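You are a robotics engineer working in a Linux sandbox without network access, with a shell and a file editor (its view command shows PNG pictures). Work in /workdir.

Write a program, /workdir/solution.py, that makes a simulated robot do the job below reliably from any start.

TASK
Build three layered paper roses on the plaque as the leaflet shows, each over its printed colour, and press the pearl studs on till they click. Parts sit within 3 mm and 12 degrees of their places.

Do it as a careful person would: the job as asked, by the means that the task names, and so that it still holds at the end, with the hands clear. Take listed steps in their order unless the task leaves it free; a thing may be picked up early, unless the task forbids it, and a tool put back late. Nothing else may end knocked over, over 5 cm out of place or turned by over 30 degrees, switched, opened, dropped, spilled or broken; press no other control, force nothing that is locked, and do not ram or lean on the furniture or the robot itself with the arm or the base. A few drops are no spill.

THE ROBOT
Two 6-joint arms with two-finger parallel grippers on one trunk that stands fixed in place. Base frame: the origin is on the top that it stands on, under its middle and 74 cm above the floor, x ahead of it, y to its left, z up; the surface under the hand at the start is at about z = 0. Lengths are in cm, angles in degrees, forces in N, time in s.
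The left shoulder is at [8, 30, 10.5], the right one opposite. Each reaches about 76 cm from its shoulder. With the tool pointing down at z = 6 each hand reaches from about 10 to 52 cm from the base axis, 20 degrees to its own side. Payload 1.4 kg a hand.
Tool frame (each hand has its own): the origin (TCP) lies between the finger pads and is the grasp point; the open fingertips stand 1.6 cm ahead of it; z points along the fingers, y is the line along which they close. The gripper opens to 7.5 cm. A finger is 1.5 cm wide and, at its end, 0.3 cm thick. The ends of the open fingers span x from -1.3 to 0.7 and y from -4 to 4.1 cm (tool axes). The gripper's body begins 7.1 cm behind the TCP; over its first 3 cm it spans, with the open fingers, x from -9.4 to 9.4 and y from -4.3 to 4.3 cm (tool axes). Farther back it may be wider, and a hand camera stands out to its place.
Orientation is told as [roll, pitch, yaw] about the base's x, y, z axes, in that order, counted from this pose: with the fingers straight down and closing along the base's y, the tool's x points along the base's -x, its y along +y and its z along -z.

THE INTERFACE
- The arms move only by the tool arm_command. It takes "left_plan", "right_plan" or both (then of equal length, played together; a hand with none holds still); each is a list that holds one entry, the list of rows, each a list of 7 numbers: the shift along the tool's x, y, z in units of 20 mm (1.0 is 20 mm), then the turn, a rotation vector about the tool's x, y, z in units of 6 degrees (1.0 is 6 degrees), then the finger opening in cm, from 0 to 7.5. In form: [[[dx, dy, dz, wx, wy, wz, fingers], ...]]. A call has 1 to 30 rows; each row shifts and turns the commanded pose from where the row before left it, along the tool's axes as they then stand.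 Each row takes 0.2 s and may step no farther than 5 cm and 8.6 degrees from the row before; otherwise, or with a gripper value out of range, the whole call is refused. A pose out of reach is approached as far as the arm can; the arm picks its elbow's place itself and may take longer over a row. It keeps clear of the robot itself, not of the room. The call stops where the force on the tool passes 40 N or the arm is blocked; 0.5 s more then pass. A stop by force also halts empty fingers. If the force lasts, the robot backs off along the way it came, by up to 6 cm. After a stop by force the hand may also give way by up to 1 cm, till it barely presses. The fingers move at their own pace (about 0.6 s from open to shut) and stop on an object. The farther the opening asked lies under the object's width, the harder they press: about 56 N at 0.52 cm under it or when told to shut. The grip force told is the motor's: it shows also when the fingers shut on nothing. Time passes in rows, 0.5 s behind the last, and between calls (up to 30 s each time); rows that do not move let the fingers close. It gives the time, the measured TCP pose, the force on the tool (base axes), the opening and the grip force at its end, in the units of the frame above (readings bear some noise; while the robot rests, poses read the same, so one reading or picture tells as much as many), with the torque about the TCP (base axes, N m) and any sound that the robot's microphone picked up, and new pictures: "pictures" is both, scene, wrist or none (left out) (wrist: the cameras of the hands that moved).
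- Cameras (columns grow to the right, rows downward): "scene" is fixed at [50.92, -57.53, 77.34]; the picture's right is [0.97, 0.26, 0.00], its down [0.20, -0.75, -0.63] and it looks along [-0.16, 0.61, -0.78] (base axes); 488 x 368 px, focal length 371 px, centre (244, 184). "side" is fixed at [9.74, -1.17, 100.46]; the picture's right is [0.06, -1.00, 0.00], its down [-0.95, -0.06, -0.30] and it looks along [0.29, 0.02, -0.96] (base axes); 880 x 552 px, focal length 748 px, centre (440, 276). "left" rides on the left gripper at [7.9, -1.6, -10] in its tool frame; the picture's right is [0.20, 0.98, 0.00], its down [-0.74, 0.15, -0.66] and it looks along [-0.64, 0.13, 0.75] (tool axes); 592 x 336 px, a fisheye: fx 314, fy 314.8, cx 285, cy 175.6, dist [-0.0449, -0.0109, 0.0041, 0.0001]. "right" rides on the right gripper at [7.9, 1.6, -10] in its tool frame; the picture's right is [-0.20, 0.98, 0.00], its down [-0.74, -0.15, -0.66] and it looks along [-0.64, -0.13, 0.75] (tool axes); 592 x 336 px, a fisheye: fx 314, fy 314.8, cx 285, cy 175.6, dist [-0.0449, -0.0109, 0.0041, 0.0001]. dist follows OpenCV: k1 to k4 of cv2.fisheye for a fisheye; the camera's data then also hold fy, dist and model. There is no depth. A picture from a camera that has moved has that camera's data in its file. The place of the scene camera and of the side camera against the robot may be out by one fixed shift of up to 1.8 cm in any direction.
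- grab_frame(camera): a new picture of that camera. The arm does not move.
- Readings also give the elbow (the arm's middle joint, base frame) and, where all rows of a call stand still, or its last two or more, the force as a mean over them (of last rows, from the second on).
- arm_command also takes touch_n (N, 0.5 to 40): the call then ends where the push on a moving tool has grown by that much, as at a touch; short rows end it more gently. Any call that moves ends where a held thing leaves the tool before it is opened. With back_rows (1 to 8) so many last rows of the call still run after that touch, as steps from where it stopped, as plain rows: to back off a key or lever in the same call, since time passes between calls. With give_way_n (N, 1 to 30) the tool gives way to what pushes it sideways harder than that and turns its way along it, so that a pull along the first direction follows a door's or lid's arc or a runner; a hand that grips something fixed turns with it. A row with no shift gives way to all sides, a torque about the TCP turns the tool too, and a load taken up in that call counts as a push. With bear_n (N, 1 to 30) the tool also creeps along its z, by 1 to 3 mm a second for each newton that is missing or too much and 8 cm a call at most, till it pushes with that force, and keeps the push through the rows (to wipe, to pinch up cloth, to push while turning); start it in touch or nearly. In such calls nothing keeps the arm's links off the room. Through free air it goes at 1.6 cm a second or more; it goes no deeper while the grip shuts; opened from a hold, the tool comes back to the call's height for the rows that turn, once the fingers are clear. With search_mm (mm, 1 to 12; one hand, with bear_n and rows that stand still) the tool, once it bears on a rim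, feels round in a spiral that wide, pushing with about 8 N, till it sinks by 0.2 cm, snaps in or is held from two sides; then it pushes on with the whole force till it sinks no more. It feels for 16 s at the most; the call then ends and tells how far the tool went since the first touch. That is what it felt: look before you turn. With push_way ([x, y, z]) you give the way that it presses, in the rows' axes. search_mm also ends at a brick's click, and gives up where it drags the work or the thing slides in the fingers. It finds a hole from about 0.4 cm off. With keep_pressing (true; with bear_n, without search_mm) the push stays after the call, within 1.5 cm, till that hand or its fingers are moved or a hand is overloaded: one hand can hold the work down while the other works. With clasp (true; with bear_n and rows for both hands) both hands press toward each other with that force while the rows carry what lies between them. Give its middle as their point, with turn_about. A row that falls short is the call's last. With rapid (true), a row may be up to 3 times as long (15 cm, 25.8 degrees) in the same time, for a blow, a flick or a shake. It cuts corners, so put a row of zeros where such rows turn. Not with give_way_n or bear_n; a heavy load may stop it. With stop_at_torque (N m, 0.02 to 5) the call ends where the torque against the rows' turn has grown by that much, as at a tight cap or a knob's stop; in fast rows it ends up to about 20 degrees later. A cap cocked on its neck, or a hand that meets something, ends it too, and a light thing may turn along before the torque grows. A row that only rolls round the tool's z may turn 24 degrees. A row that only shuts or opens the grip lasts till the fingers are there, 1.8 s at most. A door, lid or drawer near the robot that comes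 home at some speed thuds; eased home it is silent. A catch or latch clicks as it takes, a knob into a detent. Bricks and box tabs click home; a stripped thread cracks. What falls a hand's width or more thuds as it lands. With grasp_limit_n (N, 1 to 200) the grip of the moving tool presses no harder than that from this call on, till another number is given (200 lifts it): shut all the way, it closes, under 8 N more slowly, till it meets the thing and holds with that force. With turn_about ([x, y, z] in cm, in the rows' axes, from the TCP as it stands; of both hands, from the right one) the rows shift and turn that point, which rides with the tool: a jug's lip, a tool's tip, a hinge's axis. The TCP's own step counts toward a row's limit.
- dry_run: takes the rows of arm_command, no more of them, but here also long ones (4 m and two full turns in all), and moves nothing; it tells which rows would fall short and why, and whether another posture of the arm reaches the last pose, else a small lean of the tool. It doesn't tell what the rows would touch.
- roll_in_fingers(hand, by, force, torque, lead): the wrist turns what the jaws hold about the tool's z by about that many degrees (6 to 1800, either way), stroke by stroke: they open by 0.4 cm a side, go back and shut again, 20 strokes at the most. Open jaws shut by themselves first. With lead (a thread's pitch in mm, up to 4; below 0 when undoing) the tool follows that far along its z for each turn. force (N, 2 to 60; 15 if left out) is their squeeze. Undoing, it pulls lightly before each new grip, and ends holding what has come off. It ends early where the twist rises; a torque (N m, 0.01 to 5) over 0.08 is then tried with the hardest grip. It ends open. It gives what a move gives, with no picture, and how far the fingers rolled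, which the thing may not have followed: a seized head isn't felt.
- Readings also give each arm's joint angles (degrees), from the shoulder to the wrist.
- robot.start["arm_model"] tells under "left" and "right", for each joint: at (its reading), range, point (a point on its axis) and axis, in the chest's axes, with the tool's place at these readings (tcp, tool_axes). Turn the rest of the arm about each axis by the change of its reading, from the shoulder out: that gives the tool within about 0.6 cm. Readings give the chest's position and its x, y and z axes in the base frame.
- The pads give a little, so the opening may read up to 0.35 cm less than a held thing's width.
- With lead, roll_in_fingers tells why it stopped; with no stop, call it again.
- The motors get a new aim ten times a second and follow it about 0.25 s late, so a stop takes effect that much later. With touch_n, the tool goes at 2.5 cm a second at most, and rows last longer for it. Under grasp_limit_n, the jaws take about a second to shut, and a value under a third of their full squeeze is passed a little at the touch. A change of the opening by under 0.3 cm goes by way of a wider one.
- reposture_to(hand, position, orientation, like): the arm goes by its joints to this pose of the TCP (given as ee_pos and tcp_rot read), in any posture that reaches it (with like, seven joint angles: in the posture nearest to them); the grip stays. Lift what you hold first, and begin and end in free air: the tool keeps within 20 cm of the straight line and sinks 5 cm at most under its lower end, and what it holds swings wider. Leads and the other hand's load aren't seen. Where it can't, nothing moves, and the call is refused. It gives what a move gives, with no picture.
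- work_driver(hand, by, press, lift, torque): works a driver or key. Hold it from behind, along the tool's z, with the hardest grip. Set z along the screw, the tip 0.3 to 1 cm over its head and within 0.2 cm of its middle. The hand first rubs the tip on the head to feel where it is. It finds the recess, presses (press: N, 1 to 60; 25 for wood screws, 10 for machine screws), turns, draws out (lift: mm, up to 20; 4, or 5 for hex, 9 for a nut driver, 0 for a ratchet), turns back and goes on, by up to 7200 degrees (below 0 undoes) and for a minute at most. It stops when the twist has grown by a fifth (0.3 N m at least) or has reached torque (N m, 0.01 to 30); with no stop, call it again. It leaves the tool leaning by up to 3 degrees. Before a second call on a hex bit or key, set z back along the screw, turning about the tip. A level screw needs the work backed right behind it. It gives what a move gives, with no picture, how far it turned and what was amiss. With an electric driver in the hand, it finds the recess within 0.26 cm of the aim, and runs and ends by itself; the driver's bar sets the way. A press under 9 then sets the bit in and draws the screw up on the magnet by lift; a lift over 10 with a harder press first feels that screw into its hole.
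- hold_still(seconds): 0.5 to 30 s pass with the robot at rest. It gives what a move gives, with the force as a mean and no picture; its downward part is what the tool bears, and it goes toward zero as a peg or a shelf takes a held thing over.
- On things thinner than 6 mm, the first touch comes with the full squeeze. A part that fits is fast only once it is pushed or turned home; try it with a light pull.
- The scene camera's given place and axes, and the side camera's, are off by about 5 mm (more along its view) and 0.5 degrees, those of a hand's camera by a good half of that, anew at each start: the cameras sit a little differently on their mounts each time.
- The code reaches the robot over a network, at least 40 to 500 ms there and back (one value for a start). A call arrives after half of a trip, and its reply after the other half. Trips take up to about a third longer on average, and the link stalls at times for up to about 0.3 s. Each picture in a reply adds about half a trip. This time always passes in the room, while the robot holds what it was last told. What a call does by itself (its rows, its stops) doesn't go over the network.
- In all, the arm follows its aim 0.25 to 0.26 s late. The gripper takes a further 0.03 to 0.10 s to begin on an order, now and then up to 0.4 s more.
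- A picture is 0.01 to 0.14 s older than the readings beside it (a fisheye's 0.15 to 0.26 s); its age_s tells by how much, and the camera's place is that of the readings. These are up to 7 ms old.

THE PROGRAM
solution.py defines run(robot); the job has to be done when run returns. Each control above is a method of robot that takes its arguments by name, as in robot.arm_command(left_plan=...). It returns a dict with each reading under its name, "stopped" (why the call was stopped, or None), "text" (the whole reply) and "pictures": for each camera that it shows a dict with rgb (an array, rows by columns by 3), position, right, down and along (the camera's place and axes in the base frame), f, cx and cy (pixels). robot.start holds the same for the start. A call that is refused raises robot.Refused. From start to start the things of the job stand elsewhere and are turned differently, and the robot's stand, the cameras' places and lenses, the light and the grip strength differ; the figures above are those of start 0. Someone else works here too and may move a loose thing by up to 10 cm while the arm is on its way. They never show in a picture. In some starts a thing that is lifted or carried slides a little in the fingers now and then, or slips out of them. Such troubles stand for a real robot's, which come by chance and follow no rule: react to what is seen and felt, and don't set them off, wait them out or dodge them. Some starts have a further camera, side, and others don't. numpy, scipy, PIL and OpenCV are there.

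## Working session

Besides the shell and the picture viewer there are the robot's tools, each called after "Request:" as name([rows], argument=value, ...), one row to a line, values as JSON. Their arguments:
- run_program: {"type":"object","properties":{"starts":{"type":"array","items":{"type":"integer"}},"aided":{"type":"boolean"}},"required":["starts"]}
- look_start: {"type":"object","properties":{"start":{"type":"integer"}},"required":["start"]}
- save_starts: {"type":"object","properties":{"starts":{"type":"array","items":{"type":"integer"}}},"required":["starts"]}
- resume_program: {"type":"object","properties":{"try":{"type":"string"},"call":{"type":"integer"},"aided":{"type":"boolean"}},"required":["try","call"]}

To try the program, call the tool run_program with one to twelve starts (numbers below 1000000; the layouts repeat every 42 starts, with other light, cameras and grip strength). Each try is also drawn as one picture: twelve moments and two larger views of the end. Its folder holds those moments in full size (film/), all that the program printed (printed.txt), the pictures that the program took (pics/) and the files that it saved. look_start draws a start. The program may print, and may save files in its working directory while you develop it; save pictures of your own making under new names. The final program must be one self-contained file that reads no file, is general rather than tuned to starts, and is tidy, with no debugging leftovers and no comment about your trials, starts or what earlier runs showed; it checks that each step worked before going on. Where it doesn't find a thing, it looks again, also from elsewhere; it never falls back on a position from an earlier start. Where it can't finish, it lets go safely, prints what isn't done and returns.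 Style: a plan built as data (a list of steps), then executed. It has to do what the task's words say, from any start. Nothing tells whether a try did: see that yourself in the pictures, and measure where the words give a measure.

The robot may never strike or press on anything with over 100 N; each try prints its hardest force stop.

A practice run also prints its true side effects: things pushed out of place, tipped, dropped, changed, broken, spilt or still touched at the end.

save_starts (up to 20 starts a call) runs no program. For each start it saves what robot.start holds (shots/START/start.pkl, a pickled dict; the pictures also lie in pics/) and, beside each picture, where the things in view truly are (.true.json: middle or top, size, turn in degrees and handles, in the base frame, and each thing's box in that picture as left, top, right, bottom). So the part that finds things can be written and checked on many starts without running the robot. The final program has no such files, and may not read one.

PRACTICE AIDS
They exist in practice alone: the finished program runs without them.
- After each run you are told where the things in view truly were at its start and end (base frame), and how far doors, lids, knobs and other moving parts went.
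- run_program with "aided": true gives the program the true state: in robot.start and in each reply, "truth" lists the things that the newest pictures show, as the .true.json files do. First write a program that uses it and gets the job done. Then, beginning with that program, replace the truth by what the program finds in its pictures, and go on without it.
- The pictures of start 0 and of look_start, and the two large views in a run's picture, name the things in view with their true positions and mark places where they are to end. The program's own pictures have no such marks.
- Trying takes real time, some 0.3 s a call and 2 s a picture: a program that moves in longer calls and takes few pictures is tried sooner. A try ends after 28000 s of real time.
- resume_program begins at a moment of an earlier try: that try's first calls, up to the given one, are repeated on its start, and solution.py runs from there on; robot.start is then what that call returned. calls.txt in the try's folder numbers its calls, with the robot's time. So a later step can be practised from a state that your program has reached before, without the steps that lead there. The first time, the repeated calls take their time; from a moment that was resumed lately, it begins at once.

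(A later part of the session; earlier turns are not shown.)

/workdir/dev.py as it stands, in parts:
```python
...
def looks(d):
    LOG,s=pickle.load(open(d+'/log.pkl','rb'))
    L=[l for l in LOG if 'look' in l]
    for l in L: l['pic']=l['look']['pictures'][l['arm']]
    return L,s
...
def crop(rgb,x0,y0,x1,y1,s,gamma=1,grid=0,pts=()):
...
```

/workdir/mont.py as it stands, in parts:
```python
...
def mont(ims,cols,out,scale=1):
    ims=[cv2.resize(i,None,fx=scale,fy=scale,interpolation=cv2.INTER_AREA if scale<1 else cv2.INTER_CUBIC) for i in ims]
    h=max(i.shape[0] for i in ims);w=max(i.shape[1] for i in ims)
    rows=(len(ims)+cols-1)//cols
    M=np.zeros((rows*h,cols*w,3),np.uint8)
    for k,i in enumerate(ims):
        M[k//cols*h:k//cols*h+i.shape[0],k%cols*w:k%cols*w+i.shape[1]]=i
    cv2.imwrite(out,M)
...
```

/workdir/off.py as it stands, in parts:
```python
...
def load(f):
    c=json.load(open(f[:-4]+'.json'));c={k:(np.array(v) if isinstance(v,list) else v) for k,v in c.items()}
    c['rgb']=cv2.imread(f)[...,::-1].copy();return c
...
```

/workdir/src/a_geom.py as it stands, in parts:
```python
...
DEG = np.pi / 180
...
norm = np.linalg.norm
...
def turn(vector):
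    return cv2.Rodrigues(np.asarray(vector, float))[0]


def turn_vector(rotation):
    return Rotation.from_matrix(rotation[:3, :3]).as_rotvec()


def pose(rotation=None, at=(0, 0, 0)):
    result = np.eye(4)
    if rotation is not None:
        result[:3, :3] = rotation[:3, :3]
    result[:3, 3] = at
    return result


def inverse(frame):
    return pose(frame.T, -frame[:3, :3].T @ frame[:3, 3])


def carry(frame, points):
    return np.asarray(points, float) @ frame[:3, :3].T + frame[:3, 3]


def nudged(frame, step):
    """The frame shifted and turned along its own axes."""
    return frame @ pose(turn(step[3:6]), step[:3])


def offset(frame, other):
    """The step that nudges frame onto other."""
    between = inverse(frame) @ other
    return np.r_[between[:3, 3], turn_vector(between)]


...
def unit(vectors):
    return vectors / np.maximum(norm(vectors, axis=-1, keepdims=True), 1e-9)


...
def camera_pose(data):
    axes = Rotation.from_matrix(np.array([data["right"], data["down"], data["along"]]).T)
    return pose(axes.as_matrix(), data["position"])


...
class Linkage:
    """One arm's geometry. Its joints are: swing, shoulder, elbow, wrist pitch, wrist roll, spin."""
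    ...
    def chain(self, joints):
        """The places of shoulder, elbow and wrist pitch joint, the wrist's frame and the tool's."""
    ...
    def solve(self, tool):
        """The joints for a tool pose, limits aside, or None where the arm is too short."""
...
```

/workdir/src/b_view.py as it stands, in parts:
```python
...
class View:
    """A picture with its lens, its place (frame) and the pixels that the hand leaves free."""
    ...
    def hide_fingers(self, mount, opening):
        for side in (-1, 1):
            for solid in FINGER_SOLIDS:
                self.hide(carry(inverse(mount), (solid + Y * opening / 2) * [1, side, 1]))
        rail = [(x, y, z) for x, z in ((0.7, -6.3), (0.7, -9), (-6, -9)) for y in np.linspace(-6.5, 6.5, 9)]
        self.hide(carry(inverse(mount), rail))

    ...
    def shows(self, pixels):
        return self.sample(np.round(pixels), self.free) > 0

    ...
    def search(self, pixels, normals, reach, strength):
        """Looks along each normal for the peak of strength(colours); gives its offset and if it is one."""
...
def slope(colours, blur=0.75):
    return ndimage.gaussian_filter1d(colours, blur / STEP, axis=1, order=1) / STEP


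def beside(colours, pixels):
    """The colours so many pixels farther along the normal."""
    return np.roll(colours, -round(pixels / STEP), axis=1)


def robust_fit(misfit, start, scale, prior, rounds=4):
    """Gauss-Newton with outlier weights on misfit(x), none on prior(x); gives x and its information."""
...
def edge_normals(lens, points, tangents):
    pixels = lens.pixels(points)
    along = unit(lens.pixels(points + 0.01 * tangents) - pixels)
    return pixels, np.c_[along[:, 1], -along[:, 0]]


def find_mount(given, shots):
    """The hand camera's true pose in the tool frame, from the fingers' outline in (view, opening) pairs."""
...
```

```bash
cd /workdir && cat > src/d_plaque.py <<'E'


# ---------------------------------------------------------------- the plaque

# The plaque's frame lies in the middle of its top face, x along it and the writing toward -y.
PLAQUE_HALF = np.array([12.5, 6.5])
PLAQUE_TOP = 1.4
BORDER_HALF = np.array([11.37, 5.34])
PINS = {"pink": (-7.85, -0.37), "yellow": (0.0, 1.82), "purple": (7.85, -0.37)}
PIN_HEIGHT = 2.7
PRINTED_ROSE = np.array([2.10, 2.05, 1.92, 1.89, 2.06, 2.10, 2.03, 1.98, 1.93, 2.02, 2.13, 2.08,
                         2.00, 1.96, 2.05, 2.14, 2.07, 2.04, 2.01, 2.04, 2.09, 2.15, 2.05, 1.90,
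                         2.06, 2.11, 2.06, 2.03, 1.99, 2.00, 2.02, 2.10, 2.08, 1.91, 1.96, 2.00])


def border_points():
    points, tangents = [], []
    for along, count in ((0, 44), (1, 20)):
        for side in (-1, 1):
            line = np.zeros((count, 3))
            line[:, along] = np.linspace(-1, 1, count) * (BORDER_HALF[along] - 0.5)
            line[:, 1 - along] = side * BORDER_HALF[1 - along]
            points += list(line)
            tangents += [np.eye(3)[along]] * count
    return np.array(points), np.array(tangents)


def rose_points(colour):
    angles = np.linspace(0, 2 * np.pi, len(PRINTED_ROSE), endpoint=False)
    ring = np.c_[np.cos(angles), np.sin(angles), 0 * angles] * PRINTED_ROSE[:, None]
    return ring + [*PINS[colour], 0], unit(np.roll(ring, 1, 0) - np.roll(ring, -1, 0))


def saturation(colours):
    return 1 - colours.min(-1) / np.maximum(colours.max(-1), 1)


def gold_line(colours):
    smooth = ndimage.gaussian_filter1d(colours, 0.6 / STEP, axis=1)
    left, right = beside(smooth, -3.5), beside(smooth, 3.5)
    paper = (left + right) / 2 + 1
    dip = 1 - smooth / paper
    plain = (saturation(left) < 0.25) & (saturation(right) < 0.25) & (abs(left - right).sum(2) < 0.15 * paper.sum(2))
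    return dip[..., 2] / 0.06 * plain * (dip[..., 2] - dip[..., 0] > 0.02)


def ink_to_paper(colours):
    inside, outside = beside(colours, -2.5), beside(colours, 3)
    fits = (saturation(inside) > 0.22) & (saturation(outside) < 0.2) & (outside.sum(2) > inside.sum(2))
    return -slope(saturation(colours)) / 0.03 * fits


def fit_plaque(view, plaque, stiffness, bare, reaches, start=np.zeros(6)):
    """Fits the plaque's pose in the camera frame to its border line and its bare printed roses.

    stiffness weighs a step away from the expected pose. Gives the step, its information and the matches.
    """
    features = [(*border_points(), gold_line)] + [(*rose_points(colour), ink_to_paper) for colour in bare]
    step = start
    for reach in reaches:
        frame, matches = nudged(plaque, step), []
        for points, tangents, strength in features:
            pixels, normals = edge_normals(view.lens, carry(frame, points), tangents @ frame[:3, :3].T)
            shift, found = view.search(pixels, normals, reach, strength)
            matches.append(np.c_[points, pixels + normals * shift[:, None], normals][found])
        matches = np.concatenate(matches)

        def misfit(x):
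            pixels = view.lens.pixels(carry(nudged(plaque, x), matches[:, :3]))
            return ((pixels - matches[:, 3:5]) * matches[:, 5:]).sum(1)

        step, information = robust_fit(misfit, step, max(0.7, reach / 5), lambda x: stiffness @ x)
    return step, information, matches[abs(misfit(step)) < 1], misfit(step)
E
cat > t5.py <<'E'
exec(open('dev.py').read())
OUT=[];ims=[]
for d in sorted(glob.glob('runs/009*')):
    L,s=looks(d)
    pl=[t for l in L for t in l['look']['truth'] if 'plaque' in t['name']][0]
    P=pose(turn(Z*pl['yaw']*DEG),[*pl['centre'][:2],PLAQUE_TOP])
    for n in ('left','right'):
        K=[l for l in L if l['arm']==n]
        given=inverse(K[0]['T'])@camera_pose(K[0]['pic'])
        t=time.time();M=find_mount(given,[(View(l['pic']),l['w']) for l in K[:5]]);print(d,n,M[:3,3]-given[:3,3],time.time()-t)
        for l in K:
            v=View(l['pic']);v.hide_fingers(M,l['w']);T=v.frame@inverse(given);v.frame=T@M
            if v.shows(v.pixels(carry(P,border_points()[0]))).sum()<30: continue
            A=inverse(v.frame)@P;S=np.diag(1/np.array([2,2,1,.06,.06,.06]))
            F=[fit_plaque(v,A,S,list(PINS),(24,16,10,5,2),np.r_[a,b,0,0,0,0]) for a in (0,-1.5,1.5) for b in (0,-1.5,1.5)]
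            x,H,m,r=max(F,key=lambda f:len(f[2]));B=nudged(A,x)
            Tt=P@inverse(B)@inverse(M)
            print(l['tag'],len(m),np.median(abs(r)).round(2),(l['q']/DEG).round(),(Tt[:3,3]-T[:3,3]).round(2),(turn_vector(Tt@inverse(T))/DEG).round(1),(offset(T,Tt)[3:]/DEG).round(1))
            OUT.append(dict(d=d,n=n,l=l,T=T,Tt=Tt,B=B,H=H,m=m,M=M,P=P,model=s['arm_model'][n]))
pickle.dump(OUT,open('tmp/pl.pkl','wb'))
E
time python3 t5.py | tr -s ' '
```

```text
runs/009_start0 left [0.256 0.213 0.209] 0.4348180294036865
survey 100 0.13 [-37. 5. 71. 84. -34. 89.] [-0.07 0.89 -0.12] [-1.6 -1.3 -1.7] [0.9 1. 2.3]
survey 230 0.09 [ -0. 6. 71. 84. -34. 90.] [-0.38 0.41 0.06] [-0.2 -1.1 -1.9] [-0. 0.9 2.1]
survey 160 0.12 [ 36. 6. 70. 85. -34. 90.] [-0.72 0.53 0. ] [-0.1 -1.2 -1.7] [0. 1.3 1.7]
survey 119 0.26 [ 72. 6. 70. 85. -34. 90.] [-0.3 0.6 -0.06] [ 0.2 -0.2 -2. ] [-0.8 0.8 1.7]
plaque 208 0.14 [-38. 4. 106. 56. -1. -56.] [-0.23 0.14 -0.14] [ 0.2 0.4 -2.1] [ 0.7 -0.3 2. ]
plaque 140 0.08 [-25. 30. 73. 68. -7. 30.] [-0.17 0.02 -0.06] [ 0.3 -0. -2.4] [-0.2 0.4 2.4]
near 139 0.11 [-25. 30. 73. 68. -7. 29.] [-0.14 0.09 -0.1 ] [ 0.2 0.1 -2.2] [-0.1 0.5 2.1]
near 137 0.1 [-25. 30. 73. 66. -7. 30.] [-0.12 0.14 -0.1 ] [ 0.3 0.2 -2.1] [-0.1 0.5 2.1]
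plaque 149 0.11 [-29. 24. 85. 71. 6. 36.] [-0.04 0.03 -0.1 ] [-0.2 0.9 -2. ] [0.2 0.7 2.1]
plaque 119 0.1 [-29. 36. 64. 74. -3. -14.] [-0.01 0.22 -0.09] [ 0.1 0.2 -1.8] [0.3 0.2 1.8]
near 123 0.1 [-30. 36. 64. 74. -2. -15.] [-0.07 0.17 -0.13] [-0. 0.4 -2. ] [0.5 0.3 2. ]
near 127 0.08 [-30. 36. 64. 75. -3. -15.] [-0.12 0.09 -0.14] [-0.1 0.4 -2.1] [0.5 0.3 2.1]
plaque 134 0.11 [-27. 26. 82. 62. 2. 29.] [-0.27 -0.09 -0.15] [ 0.3 0.7 -2.6] [0.1 0.9 2.6]
plaque 192 0.12 [-42. 12. 101. 63. -0. -82.] [-0.09 0.12 -0.23] [ 0.1 0.5 -1.9] [ 0.5 -0.4 1.9]
near 184 0.11 [-42. 11. 101. 63. -1. -83.] [-0.19 0.06 -0.19] [ 0. 0.6 -2.2] [ 0.6 -0.5 2.2]
near 189 0.13 [-41. 12. 102. 62. -1. -83.] [-0.18 0.07 -0.18] [-0. 0.6 -2.2] [ 0.6 -0.5 2.2]
runs/009_start0 right [-0.209 0.044 0.475] 0.45160889625549316
survey 183 0.16 [ 37. 6. 69. 86. 34. -89.] [-0.37 -0.05 1.26] [ 2.9 0. -0.6] [-2.2 2. 0.1]
survey 57 0.06 [ 0. 6. 70. 84. 34. -91.] [0.96 0.66 1.84] [ 0.2 -0.3 0.3] [-0.1 0.3 -0.3]
plaque 172 0.08 [ 48. 44. 48. 75. -5. -88.] [-0.68 0.65 0.37] [ 3.1 -0.1 -0.7] [-2.3 1.7 1.4]
plaque 190 0.13 [ 55. 48. 44. 75. -3. -65.] [-0.7 0.58 0.21] [ 2.8 0.2 -1.2] [-2.5 0.4 1.7]
near 188 0.14 [ 55. 48. 43. 75. -4. -66.] [-0.88 0.79 0.2 ] [ 2.7 0.4 -0.7] [-2.4 0.7 1.3]
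near 187 0.14 [ 56. 48. 44. 74. -4. -65.] [-0.71 0.69 0.17] [ 2.8 0.4 -1. ] [-2.4 0.7 1.5]
plaque 109 0.15 [66. 47. 45. 80. -5. 77.] [-0.85 0.39 -0.23] [ 3.2 1.2 -1.5] [ 1.8 -2.6 2. ]
plaque 213 0.14 [ 54. 48. 43. 79. -2. -66.] [-0.9 0.79 0.15] [ 2.7 0.1 -0.8] [-2.5 0.6 1.2]
near 218 0.13 [ 54. 48. 46. 78. -3. -67.] [-0.69 0.7 0.15] [ 3. 0.3 -1.2] [-2.7 0.7 1.6]
near 200 0.12 [ 54. 47. 48. 78. -3. -68.] [-0.78 0.81 0.1 ] [ 2.9 0.3 -1.1] [-2.6 0.8 1.5]
plaque 153 0.06 [ 56. 50. 40. 76. -3. -44.] [-0.77 0.57 0.16] [ 2.6 0.3 -1.1] [-2.4 -0.4 1.6]
plaque 160 0.15 [63. 57. 28. 81. -8. 40.] [-0.95 0.32 -0.34] [ 3.3 0.9 -1.2] [-0. -3. 2.]
near 187 0.17 [63. 55. 35. 79. -8. 39.] [-1.06 0.51 -0.41] [ 3.2 0.8 -1. ] [-0. -3. 1.7]
near 178 0.18 [64. 55. 33. 80. -9. 38.] [-0.97 0.4 -0.38] [ 3.2 0.8 -1.1] [-0. -3. 1.9]
runs/009_start12 left [-0.61 0.053 0.629] 0.4707207679748535
survey 45 0.06 [-38. 6. 70. 86. -34. 89.] [ 1.28 -1.78 -0.09] [0.1 1.6 1.7] [ 0. 0.3 -2.3]
survey 195 0.14 [ 0. 6. 70. 85. -34. 91.] [-0.2 0.3 0.85] [-1.6 -2.2 1.3] [ 2.8 1.1 -0.2]
survey 221 0.12 [ 37. 5. 69. 86. -34. 90.] [-0.62 1.26 0.83] [-0.4 -3. 1.3] [ 2.9 1.5 -0.3]
survey 129 0.15 [ 72. 4. 71. 85. -34. 90.] [-1.05 1.5 1.13] [ 1.7 -2.2 1. ] [2.7 1.1 0. ]
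survey 11 0.03 [108. 5. 71. 85. -34. 90.] [-1.08 3.54 -2.54] [-1.8 -0.6 0.2] [-1.5 -0.1 -1.2]
plaque 173 0.12 [-38. -11. 121. 62. 8. -8.] [-0.56 -0.99 -0.01] [-3.7 -2.6 1.4] [ 0.5 -4.2 -2.2]
plaque 99 0.12 [ -6. -12. 124. 59. -6. 46.] [ 0. -0.21 0.35] [-1.5 -3.4 1.4] [ 3.2 -2. -1.2]
near 100 0.14 [ -7. -14. 123. 60. -5. 45.] [ 0.02 -0.16 0.33] [-1.6 -3.5 1.8] [ 3.3 -2.1 -1.7]
near 111 0.12 [ -7. -13. 124. 62. -5. 46.] [ 0.04 -0.17 0.25] [-1.7 -3.7 1.8] [ 3.6 -2.1 -1.7]
plaque 166 0.16 [-19. -3. 117. 68. -4. 32.] [ 0.01 -0.52 -0.15] [-2.4 -3.5 2.3] [ 3.3 -2.9 -2. ]
plaque 213 0.11 [-42. 0. 110. 58. -1. 34.] [-0.53 -0.9 0.21] [-3.4 -2. 1.6] [ 2.8 -2.7 -1.7]
near 215 0.12 [-42. -1. 112. 59. -0. 33.] [-0.55 -1.02 0.19] [-3.3 -2.2 1.5] [ 2.7 -2.8 -1.6]
near 213 0.11 [-42. -0. 112. 60. -1. 32.] [-0.47 -0.96 0.15] [-3.3 -2.1 1.7] [ 2.7 -2.8 -1.8]
plaque 186 0.16 [-30. 5. 107. 71. 4. -1.] [-0.27 -0.94 -0.25] [-3.2 -3.3 1.9] [ 1.1 -4.3 -2.1]
plaque 169 0.1 [-30. -8. 122. 54. -6. 65.] [-0.24 -0.56 0.42] [-2.8 -2.5 1.6] [ 3.7 -0.9 -1.4]
near 159 0.12 [-29. -6. 123. 53. -6. 64.] [-0.29 -0.66 0.39] [-2.9 -2.5 1.6] [ 3.8 -0.8 -1.4]
near 170 0.11 [-29. -8. 123. 52. -6. 64.] [-0.33 -0.65 0.46] [-2.9 -2.5 1.5] [ 3.8 -0.8 -1.4]
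runs/009_start12 right [-0.002 -0.045 0.257] 0.4892246723175049
survey 128 0.05 [ 38. 6. 71. 84. 34. -89.] [ 0.34 -1.05 -0.45] [-1.8 3. 0.3] [3. 0.5 1.8]
survey 39 0.06 [ 0. 5. 70. 85. 34. -89.] [0.47 0.12 0.11] [-0. 3.8 0.5] [3.4 0.2 1.8]
survey 44 0.05 [-35. 6. 70. 85. 35. -90.] [2.6 3.81 3.22] [-2.8 4.3 1.8] [ 3.4 -3.9 -1.6]
plaque 81 0.07 [67. 42. 51. 81. 1. 30.] [ 0.61 -1.69 -0.56] [-3.6 2.7 0.3] [-3.1 3.2 -0.1]
plaque 59 0.06 [ 59. 35. 68. 67. -1. -53.] [ 0.21 -1.55 -0.71] [-3.4 3. 0.5] [ 3.1 3.4 -0.4]
near 72 0.05 [ 59. 36. 69. 68. -0. -55.] [ 0.52 -1.72 -0.58] [-3.3 2.9 0. ] [3. 3.1 0. ]
near 65 0.04 [ 59. 37. 68. 67. 0. -54.] [ 0.4 -1.64 -0.57] [-3.3 3. 0.2] [ 3. 3.3 -0. ]
plaque 49 0.04 [62. 41. 54. 76. 4. 30.] [ 0.49 -1.79 -0.96] [-2.6 1.8 -0.6] [-1.9 2.5 0.8]
plaque 69 0.03 [67. 30. 75. 67. 5. 88.] [ 0.89 -2.07 -0.96] [-3.9 2.6 -0.2] [-4.6 -0.7 0.7]
near 63 0.02 [68. 30. 76. 68. 5. 89.] [ 0.89 -2. -0.85] [-3.7 2.5 -0. ] [-4.3 -0.8 0.5]
near 66 0.02 [68. 31. 75. 69. 6. 90.] [ 0.8 -1.9 -0.83] [-3.7 2.5 0.1] [-4.3 -0.9 0.4]
plaque 86 0.05 [ 61. 45. 50. 74. 6. -45.] [ 0.4 -1.55 -0.62] [-3.3 2.6 0.5] [2.4 3.5 0.1]
plaque 75 0.07 [69. 50. 40. 75. 6. 91.] [ 1.13 -1.88 -1.25] [-4. 2.6 -0.1] [-4.5 -1. 0.8]
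near 79 0.06 [70. 50. 39. 76. 7. 92.] [ 1.07 -1.79 -1.3 ] [-4.1 2.6 0.2] [-4.7 -1.2 0.6]
near 80 0.06 [70. 50. 39. 76. 8. 93.] [ 1.09 -1.83 -1.34] [-4.2 2.5 0.2] [-4.7 -1.2 0.7]
runs/009_start2 left [0.154 0.204 0.07 ] 0.4464244842529297
survey 169 0.2 [-38. 6. 70. 84. -34. 89.] [ 0.08 0.95 -0.61] [1.8 2.9 0.3] [-2.6 0.3 -2.3]
survey 77 0.18 [ -0. 5. 71. 85. -34. 89.] [-0.04 0.06 0.14] [-0.3 3.5 0.4] [-2.7 0.2 -2.4]
survey 73 0.12 [ 36. 6. 70. 86. -34. 89.] [-0.01 1.41 0. ] [-5. 1.8 0.5] [-2.8 2.7 -3.6]
plaque 155 0.18 [-50. 43. 52. 80. -2. -61.] [ 0.03 1.37 -0.6 ] [2.5 3.5 0.6] [ 4.1 1.1 -0.9]
plaque 141 0.15 [-37. 40. 60. 73. -8. 41.] [-0.06 1.06 -0.51] [1.9 3.6 0.3] [-2.1 3.3 -0.9]
near 151 0.22 [-37. 40. 60. 74. -8. 41.] [ 0.11 1.2 -0.38] [1.7 3.2 0.7] [-1.8 2.9 -1.2]
near 158 0.19 [-38. 40. 62. 72. -8. 40.] [ 0.14 1.23 -0.43] [1.8 3.3 0.8] [-1.8 3.1 -1.3]
plaque 144 0.14 [-46. 48. 42. 77. -0. 73.] [ 0.26 1.36 -0.76] [2.3 3.2 0.4] [-3.5 1.7 -0.6]
plaque 158 0.13 [-46. 49. 43. 83. -0. -11.] [-0.05 1.13 -0.47] [2.2 3.3 0.8] [ 1.5 3.6 -0.8]
near 156 0.11 [-47. 49. 44. 81. -0. -12.] [ 0.12 1.41 -0.54] [2.5 3.2 0.8] [ 1.4 3.9 -0.9]
near 159 0.1 [-48. 48. 44. 82. -1. -13.] [ 0.14 1.44 -0.53] [2.6 3.2 0.8] [ 1.4 3.8 -0.9]
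plaque 102 0.12 [-40. 29. 78. 64. 2. 87.] [-0.1 1.05 -0.78] [1.9 3.6 0.2] [-4. 1.1 -0.1]
plaque 144 0.2 [-48. 32. 70. 65. 3. -33.] [ 0.11 1.45 -0.68] [2.3 3.4 0.7] [ 2.9 2.9 -0.7]
near 149 0.17 [-49. 32. 70. 65. 3. -33.] [ 0.15 1.48 -0.71] [2.6 3.4 0.5] [ 2.9 3.2 -0.5]
near 138 0.11 [-49. 32. 71. 66. 4. -33.] [ 0.06 1.38 -0.64] [2.6 3.6 0.5] [ 3.1 3.1 -0.4]
runs/009_start2 right [ 0.433 0.228 -0.341] 0.4392838478088379
survey 167 0.14 [ 38. 6. 70. 85. 34. -89.] [-0.62 -0.38 -0.33] [ 0.8 -1.7 1.2] [-0.8 -0. -2. ]
survey 221 0.16 [ 0. 6. 70. 84. 34. -90.] [0.04 0.04 0.4 ] [ 0.1 -0.8 1.1] [-0.1 0.5 -1.2]
survey 184 0.14 [-36. 5. 70. 85. 34. -90.] [ 0.01 -0.39 0.65] [ 0.3 -1.4 1.2] [-0.4 1.4 -1.2]
survey 45 0.06 [-72. 5. 70. 85. 34. -90.] [-0.66 0.19 0.55] [-0.8 -2.2 0.5] [-1.3 1.8 -0.7]
plaque 159 0.13 [ 33. 21. 86. 65. 2. -79.] [-0.12 -0.01 -0.16] [ 0.1 -0.3 1. ] [-0.3 0. -1. ]
plaque 137 0.12 [51. 21. 89. 59. -8. 69.] [-0.05 -0.11 -0.39] [-0.5 0.1 0.6] [-0.3 0.2 -0.7]
near 132 0.11 [50. 20. 90. 60. -7. 70.] [-0.1 -0.06 -0.42] [-0.7 -0. 1.1] [-0.2 0.4 -1.2]
near 128 0.11 [51. 20. 92. 59. -8. 69.] [-0.05 -0.15 -0.44] [-0.7 -0.1 1. ] [-0.2 0.4 -1.1]
plaque 205 0.18 [ 36. 26. 80. 63. -1. -28.] [-0.2 0.07 -0.29] [-0.4 -0.5 1.2] [ 0.2 -0.3 -1.3]
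plaque 228 0.19 [ 42. 29. 76. 62. 2. -32.] [-0.18 -0.1 -0.4 ] [-0.5 -0.5 1.1] [ 0.4 -0.3 -1.2]
near 218 0.2 [ 42. 29. 76. 63. 2. -33.] [-0.19 0. -0.43] [-0.4 -0.4 1.1] [ 0.3 -0.2 -1.2]
near 217 0.18 [ 42. 29. 76. 64. 2. -34.] [-0.21 0.01 -0.43] [-0.5 -0.4 1.1] [ 0.4 -0.2 -1.2]
plaque 177 0.16 [34. 29. 76. 65. 5. 3.] [-0.12 0.09 -0.35] [-0.4 -0.2 1. ] [ 0.3 0.2 -1.1]
plaque 128 0.13 [46. 33. 69. 79. 1. 68.] [ 0.09 0.06 -0.41] [0. 0.1 0.5] [-0.1 -0. -0.5]
near 122 0.09 [47. 33. 69. 78. 2. 69.] [ 0.08 -0.07 -0.44] [-0.4 0.1 0.8] [-0.3 0.3 -0.8]
near 116 0.17 [48. 33. 70. 79. 2. 67.] [ 0.11 -0.04 -0.46] [-0.4 0.1 0.7] [-0.3 0.3 -0.7]
runs/009_start6 left [-0.102 -0.104 -0.697] 0.48877573013305664
survey 169 0.16 [-37. 6. 71. 84. -34. 89.] [-0.56 0.6 -0.25] [-0.8 -2.5 -3. ] [0.3 0.1 3.9]
survey 188 0.2 [ -0. 6. 70. 84. -34. 89.] [-0.07 0.14 -0.02] [-0.1 -1.1 -3. ] [-0.6 1. 3. ]
survey 149 0.17 [ 36. 6. 70. 84. -34. 90.] [-0.19 -0.53 0.6 ] [ 1.6 -1.5 -3.2] [0. 0.7 3.8]
survey 66 0.22 [ 72. 6. 70. 84. -34. 90.] [ 1.92 2.44 -2.76] [-3.3 1.6 -3.8] [-5.1 0.9 1.1]
plaque 176 0.19 [-34. 33. 68. 83. 2. 4.] [ 0.12 0.26 -0.08] [-0.3 0.5 -3.6] [0.3 0.1 3.6]
plaque 170 0.17 [-34. 19. 90. 61. -7. -18.] [ 0.14 0.23 -0.25] [ 0.5 -0.1 -3.7] [0.3 0.6 3.6]
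near 170 0.17 [-33. 19. 90. 60. -8. -17.] [ 0.22 0.2 -0.23] [ 0.4 -0.3 -3.7] [0.4 0.4 3.7]
near 168 0.16 [-33. 19. 91. 60. -9. -17.] [ 0.25 0.35 -0.22] [ 0.3 -0.4 -3.5] [0.3 0.3 3.5]
plaque 152 0.15 [-40. 19. 90. 65. 3. -32.] [ 0.37 0.18 -0.12] [ 0.4 0.7 -3.2] [0.6 0.2 3.3]
plaque 95 0.15 [-49. 38. 58. 74. 1. -25.] [ 0.47 0.44 -0.31] [ 0.5 0.4 -3.7] [0.8 0.2 3.7]
near 83 0.15 [-49. 38. 57. 74. 2. -24.] [ 0.31 0.32 -0.32] [ 0.3 0.6 -3.8] [1.1 0.1 3.7]
near 84 0.16 [-50. 39. 56. 74. 1. -23.] [ 0.47 0.44 -0.29] [ 0.3 0.6 -3.6] [1.1 0.1 3.5]
plaque 182 0.19 [-33. 23. 84. 69. 3. 37.] [-0.19 0.12 -0.21] [ 0.2 0.6 -4.1] [0.1 0.5 4.1]
plaque 157 0.13 [-42. 35. 65. 78. -3. -3.] [ 0.42 0.33 -0.19] [-0.1 -0.2 -3.3] [ 0.1 -0. 3.4]
near 156 0.15 [-42. 36. 66. 77. -2. -4.] [ 0.21 0.24 -0.26] [ 0.1 0.4 -3.8] [0.3 0.5 3.7]
near 149 0.17 [-42. 35. 66. 76. -1. -4.] [ 0.29 0.26 -0.2 ] [ 0.1 0.4 -3.7] [0.4 0.3 3.7]
runs/009_start6 right [-0.114 -0.047 0.156] 0.5184040069580078
survey 174 0.12 [ 38. 6. 70. 85. 34. -89.] [-0.18 0. -0.35] [-1.7 0. -1.4] [ 0.4 -1.7 1.3]
survey 96 0.13 [ 0. 6. 70. 84. 34. -90.] [-0.2 -0.2 0.24] [-0.6 0.9 -1.2] [ 0.2 -1. 1.2]
survey 91 0.11 [-36. 5. 70. 84. 34. -90.] [-0.4 -0.68 0.15] [ 1.1 0.4 -1.1] [0.1 0.2 1.6]
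plaque 172 0.17 [ 50. 43. 53. 74. -1. -77.] [-0.12 -0.07 -0.6 ] [-1.6 -0.3 -1.4] [ 1.3 -1.2 1.1]
plaque 156 0.09 [50. 31. 74. 67. -3. 24.] [-0.06 -0.46 -0.39] [-1.5 0.2 -1.8] [0.4 1.7 1.6]
near 153 0.11 [50. 31. 75. 66. -2. 23.] [-0.07 -0.43 -0.32] [-1.6 -0. -1.5] [0.6 1.6 1.3]
near 152 0.1 [50. 31. 76. 66. -2. 24.] [-0.12 -0.39 -0.31] [-1.6 -0. -1.4] [0.6 1.6 1.2]
plaque 174 0.13 [46. 45. 49. 83. -1. -4.] [-0.1 -0.14 -0.29] [-1.6 -0.6 -1.3] [1.7 0.6 1.2]
plaque 167 0.27 [ 46. 35. 68. 65. -2. -35.] [-0.3 -0.13 -0.55] [-1.5 0. -1.3] [1.6 0.2 1. ]
near 171 0.23 [ 46. 36. 68. 66. -3. -36.] [-0.04 -0.33 -0.46] [-1.5 -0.2 -1.7] [ 1.8 -0. 1.4]
near 194 0.19 [ 47. 36. 69. 65. -2. -35.] [ 0.01 -0.34 -0.48] [-1.6 -0.3 -1.7] [ 1.9 -0.1 1.4]
plaque 124 0.16 [ 43. 36. 68. 80. -7. -81.] [-0.08 0.05 -0.49] [-1.2 -0.4 -1.2] [ 0.8 -1. 1.2]
plaque 192 0.19 [ 49. 41. 54. 72. 4. -34.] [ 0.06 -0.34 -0.53] [-1.8 -0.3 -2. ] [ 2.1 -0.2 1.7]
near 200 0.19 [ 48. 41. 55. 71. 5. -33.] [-0.15 -0.17 -0.58] [-1.8 -0.2 -1.5] [ 2. -0. 1.2]
near 182 0.2 [ 49. 41. 55. 70. 4. -32.] [ 0.01 -0.28 -0.57] [-1.7 -0.2 -1.7] [ 2. -0. 1.4]
real	1m48.040s
user	1m46.597s
sys	0m0.265s
```

```bash
cd /workdir && cat > t6.py <<'E'
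exec(open('dev.py').read())
np.set_printoptions(precision=2)
O=pickle.load(open('tmp/pl.pkl','rb'))
for variant in range(4):
  allr=[];allj=[];sg=[]
  for key in sorted(set((o['d'],o['n']) for o in O)):
    G=[o for o in O if (o['d'],o['n'])==key and len(o['m'])>(120 if o['l']['tag']=='survey' else 60) and not (o['l']['tag']=='survey' and abs(o['l']['q'][0])>1)]
    K=Linkage(G[0]['model'],np.array([0,0,10.5]))
    Q=[K.solve(o['T']) for o in G]
    def tool(x,q):
        pl,w,t=K.chain(q);r=norm(pl[:,:2]-K.base,axis=1)*np.sign((pl[:,:2]-K.base)@[np.cos(q[0]),np.sin(q[0])])
        rw=norm(w[:2,3]-K.base)
        fl=np.array([0,x[12]*((rw-2)+(r[1]-2)-45)/45,x[13]*(rw-r[1]-25)/25,x[14]*(rw-r[2])/7,0,0])
        return pose(turn(np.r_[x[15:17],0]),x[6:9])@K.tool(q+x[:6]+fl)@pose(turn(x[9:12]),x[17:20])
    sig=np.r_[[2*DEG]*6,[[.05,.05,.3],[1,1,1],[.05,.05,.3],[1,1,1]][variant],[.3*DEG]*3,[1e-5 if variant<2 else 1*DEG]*3,[1e-5 if variant<3 else .5*DEG]*2,[1e-4 if variant<3 else .2]*3]
    def f(x):
        return np.r_[np.concatenate([offset(tool(x,q),o['Tt'])/np.r_[[.07]*3,[.25*DEG]*3]/(2 if o['l']['tag']=='survey' else 1) for q,o in zip(Q,G)]),x/sig]
    r=least_squares(f,np.zeros(20),x_scale=sig)
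    x=r.x;print(key[0][9:],key[1],round(r.cost),x[:6]/DEG,x[6:9],x[9:15]/DEG,x[15:17]/DEG,x[17:])
    for q,o in zip(Q,G):
        if o['l']['tag']!='survey':
            T=tool(x,q);Rz=turn(-Z*q[0]);allr.append(np.r_[Rz@(o['Tt'][:3,3]-T[:3,3]),Rz@turn_vector(o['Tt']@inverse(T))/DEG])
  print(variant,np.std(allr,0).round(3)*100)
E
time python3 t6.py | tr -s ' '
```

```text
start0 left 61 [ 0.19 0.11 0.1 0.23 -0.53 -1.28] [-0.05 0.01 -0.02] [-0.09 0.02 0.98 -0. 0. 0. ] [-0. -0.] [-0. -0. -0.]
start0 right 101 [ 0.46 -0.61 -2.19 0.94 1.89 -2.02] [-0.13 -0.19 -1.49] [ 0.08 -0.34 -0.1 0. 0. -0. ] [ 0. -0.] [ 0. 0. -0.]
start12 left 210 [-0.13 -1.76 2.46 -4.22 -1.28 2.19] [-0.54 0.14 0.43] [-0.08 -0.55 0.19 0. 0. 0. ] [-0. -0.] [-0. -0. -0.]
start12 right 77 [-2.06 1.35 -0.05 3.29 0.95 0.77] [0.1 0.04 0.24] [-0.16 -0.17 -1.21 0. 0. 0. ] [-0. 0.] [ 0. 0. -0.]
start2 left 57 [ 1.49 1.68 -1.14 3.33 -0.75 -0.5 ] [ 0.11 -0.07 0.11] [ 0.09 0.06 0.31 -0. 0. 0. ] [0. 0.] [-0. -0. -0.]
start2 right 115 [ 0.11 0.04 0.74 -0.74 -0.06 0.53] [-0.06 -0.05 0. ] [-0.05 0.07 -0.37 0. 0. 0. ] [-0. -0.] [ 0. 0. -0.]
start6 left 88 [ 0.46 0.28 -0.67 0.94 -0.72 -3.95] [ 0.05 -0.04 -0.32] [-0.23 -0.06 0.15 0. 0. 0. ] [ 0. -0.] [ 0. -0. 0.]
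start6 right 59 [ 0.3 0.42 0.25 0.46 -1.47 -1.36] [ 0. 0.03 -0.02] [-0.08 -0.06 0.25 0. 0. 0. ] [-0. -0.] [ 0. -0. -0.]
0 [ 7.7 14.7 7.2 23.1 18. 20.4]
start0 left 59 [ 0.21 0.29 -0.14 0.25 -0.53 -1.25] [-0.14 0.05 -0.01] [-0.09 0.04 1.02 -0. 0. 0. ] [-0. -0.] [-0. -0. -0.]
start0 right 45 [-0.27 1.65 -4.03 0.26 1.99 -1.3 ] [-1.13 -0.57 -0.56] [ 0.16 -0.21 -0.09 0. 0. -0. ] [-0. -0.] [ 0. 0. -0.]
start12 left 28 [ 0.45 0.15 0.18 -4.07 -1.39 1.3 ] [-1.6 0.32 0.18] [-0.24 -0.38 -0.13 0. 0. 0. ] [ 0. -0.] [-0. 0. -0.]
start12 right 53 [-0.79 0.19 0.86 3.5 0.91 -0. ] [ 1.2 -0.02 -0.2 ] [-0.1 -0.14 -0.76 0. 0. 0. ] [-0. -0.] [ 0. 0. -0.]
start2 left 37 [ 0.69 0.45 -0.29 3.8 -0.68 0.08] [ 0.91 0.03 -0.42] [ 0.13 -0.03 0.1 0. 0. 0. ] [ 0. -0.] [-0. -0. -0.]
start2 right 111 [ 0.17 0.44 0.03 -0.45 -0.08 0.51] [-0.16 -0.21 -0.06] [-0.06 0.07 -0.33 0. 0. 0. ] [-0. -0.] [0. 0. 0.]
start6 left 85 [ 0.41 0.01 -0.48 1.07 -0.75 -3.8 ] [ 0.2 -0.09 -0.42] [-0.27 -0.1 0.25 0. 0. 0. ] [ 0. -0.] [ 0. -0. 0.]
start6 right 57 [-0.05 0.07 0.43 0.66 -1.44 -1.05] [-0.1 0.32 -0.19] [-0.1 -0.08 0.23 0. 0. 0. ] [-0. -0.] [ 0. -0. -0.]
1 [ 6.6 12.6 5.5 21.1 16.6 20. ]
start0 left 60 [ 0.19 0.14 0.19 0.02 -0.53 -1.26] [-0.06 0.02 0.04] [-0.09 0.02 1. -0.07 -0.1 0.69] [-0. -0.] [-0. -0. -0.]
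start0 right 79 [ 0.5 -2.13 0.27 -0.76 1.84 -2.27] [-0.08 -0.17 -1.05] [ 0.11 -0.34 -0.28 1.59 0.33 0.02] [ 0. -0.] [ 0. 0. -0.]
start12 left 197 [-0.1 -1.21 2.59 -4.44 -1.23 2.33] [-0.53 0.11 0.41] [-0.13 -0.41 0.35 1.5 0.35 1.08] [-0. -0.] [-0. -0. -0.]
start12 right 76 [-2.06 1.23 0.26 2.92 0.95 0.78] [0.11 0.04 0.32] [-0.15 -0.16 -1.2 0.13 0.02 0.68] [-0. 0.] [ 0. 0. -0.]
start2 left 51 [ 1.49 1.9 -1.48 3.27 -0.75 -0.52] [ 0.09 -0.05 0.08] [ 0.09 0.06 0.28 -0.26 0.35 1.63] [0. 0.] [-0. -0. -0.]
start2 right 88 [ 0.17 -0.15 1.02 -1.07 -0.14 0.26] [-0. -0.05 0.11] [-0.09 -0. -0.55 1.47 1.06 0.53] [-0. -0.] [ 0. 0. -0.]
start6 left 78 [ 0.42 0.09 -0.32 0.52 -0.67 -3.97] [ 0.08 -0.05 -0.22] [-0.21 -0.03 0.1 0.52 1.55 0.79] [0. 0.] [ 0. -0. 0.]
start6 right 53 [ 0.28 0.22 0.54 0.05 -1.47 -1.38] [0.01 0.05 0.07] [-0.08 -0.06 0.22 0.44 0.87 0.87] [-0. -0.] [ 0. -0. -0.]
2 [ 6.7 14.8 6. 22.1 17.5 20.5]
start0 left 29 [ 0.95 1.07 -0.09 0.31 -0.87 -2.93] [-0.02 -0.36 -0.35] [-0.13 -0.12 0.11 0.07 0.02 0.78] [-0.16 -0.85] [-0. -0.25 -0.31]
start0 right 29 [-0.38 0.96 -1.26 -1.98 2.12 -1.11] [-1.07 -0.53 -0.06] [ 0.18 -0.22 0.02 0.65 -0.22 0.14] [ 0.1 -0.21] [ 0.12 0.05 -0.26]
start12 left 16 [ 0.32 0.43 0.79 -4.54 -1.35 1.56] [-1.4 0.26 0.23] [-0.09 -0.33 -0.03 0.14 0.42 0.99] [-0.08 -0.51] [-0.09 -0.01 -0.1 ]
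start12 right 24 [-0.59 -0.26 1.83 2.68 1.23 0.53] [ 1.5 0. -0.25] [-0.09 -0.12 -0.03 0.63 0.22 0.58] [-0.07 -0.36] [ 0.12 0.1 -0.16]
start2 left 33 [ 0.88 -0.19 -0.11 3.77 -0.81 -0.2 ] [ 0.88 -0.06 -0.75] [ 0.11 -0.03 0.01 0.43 0.12 0.67] [0.26 0.12] [-0.02 -0.03 -0.14]
start2 right 40 [ 0.44 1.21 -0.18 -0.32 0.83 0.4 ] [ 0.48 -0.5 -0.77] [-0.11 -0.14 -0.02 0.7 0.65 0.66] [-0.32 -1.39] [ 0.09 0.05 -0.32]
start6 left 58 [ 0.3 -0.06 -0.32 0.57 -0.89 -3.81] [ 0.34 -0.02 -0.69] [-0.13 -0.01 0.09 0.24 0.64 0.69] [ 0.33 -0.11] [ 0.19 -0.02 -0.25]
start6 right 35 [-0.53 -0.2 0.86 0.31 -1.14 -0.82] [-0.06 0.65 -0.4 ] [-0.12 -0.08 0.02 0.53 0.44 0.88] [-0.07 -0.29] [ 0.17 -0.03 -0.17]
3 [ 3.9 9.5 3.7 18.3 12.5 19.3]
real	0m31.882s
user	0m29.498s
sys	0m0.242s
```

```bash
cd /workdir && cat > t7.py <<'E'
exec(open('dev.py').read())
I=lambda n:cv2.imread('runs/'+n+'.png')[...,::-1]
D='004_start0/pics/'
def c(n,x,y,h): return cv2.resize(crop(I(n),x-h,max(0,y-h),x+h,max(0,y-h)+2*h,200/h,.7),(400,400))
mont([c(D+'030_left',282,130,70),c('006_start0/pics/012_left',440,55,56),c(D+'035_right',417,76,56),c(D+'037_right',447,98,62),
c(D+'007_right',376,33,40),c(D+'008_right',98,43,40),c(D+'050_right',437,58,56),c(D+'035_right',169,108,24),
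c('006_start0/pics/010_left',241,102,72),c(D+'019_left',505,62,64),c(D+'037_right',145,152,36),c(D+'044_right',411,98,28)],4,'tmp/a.png')
E
python3 t7.py
```

```text
(no output)
```

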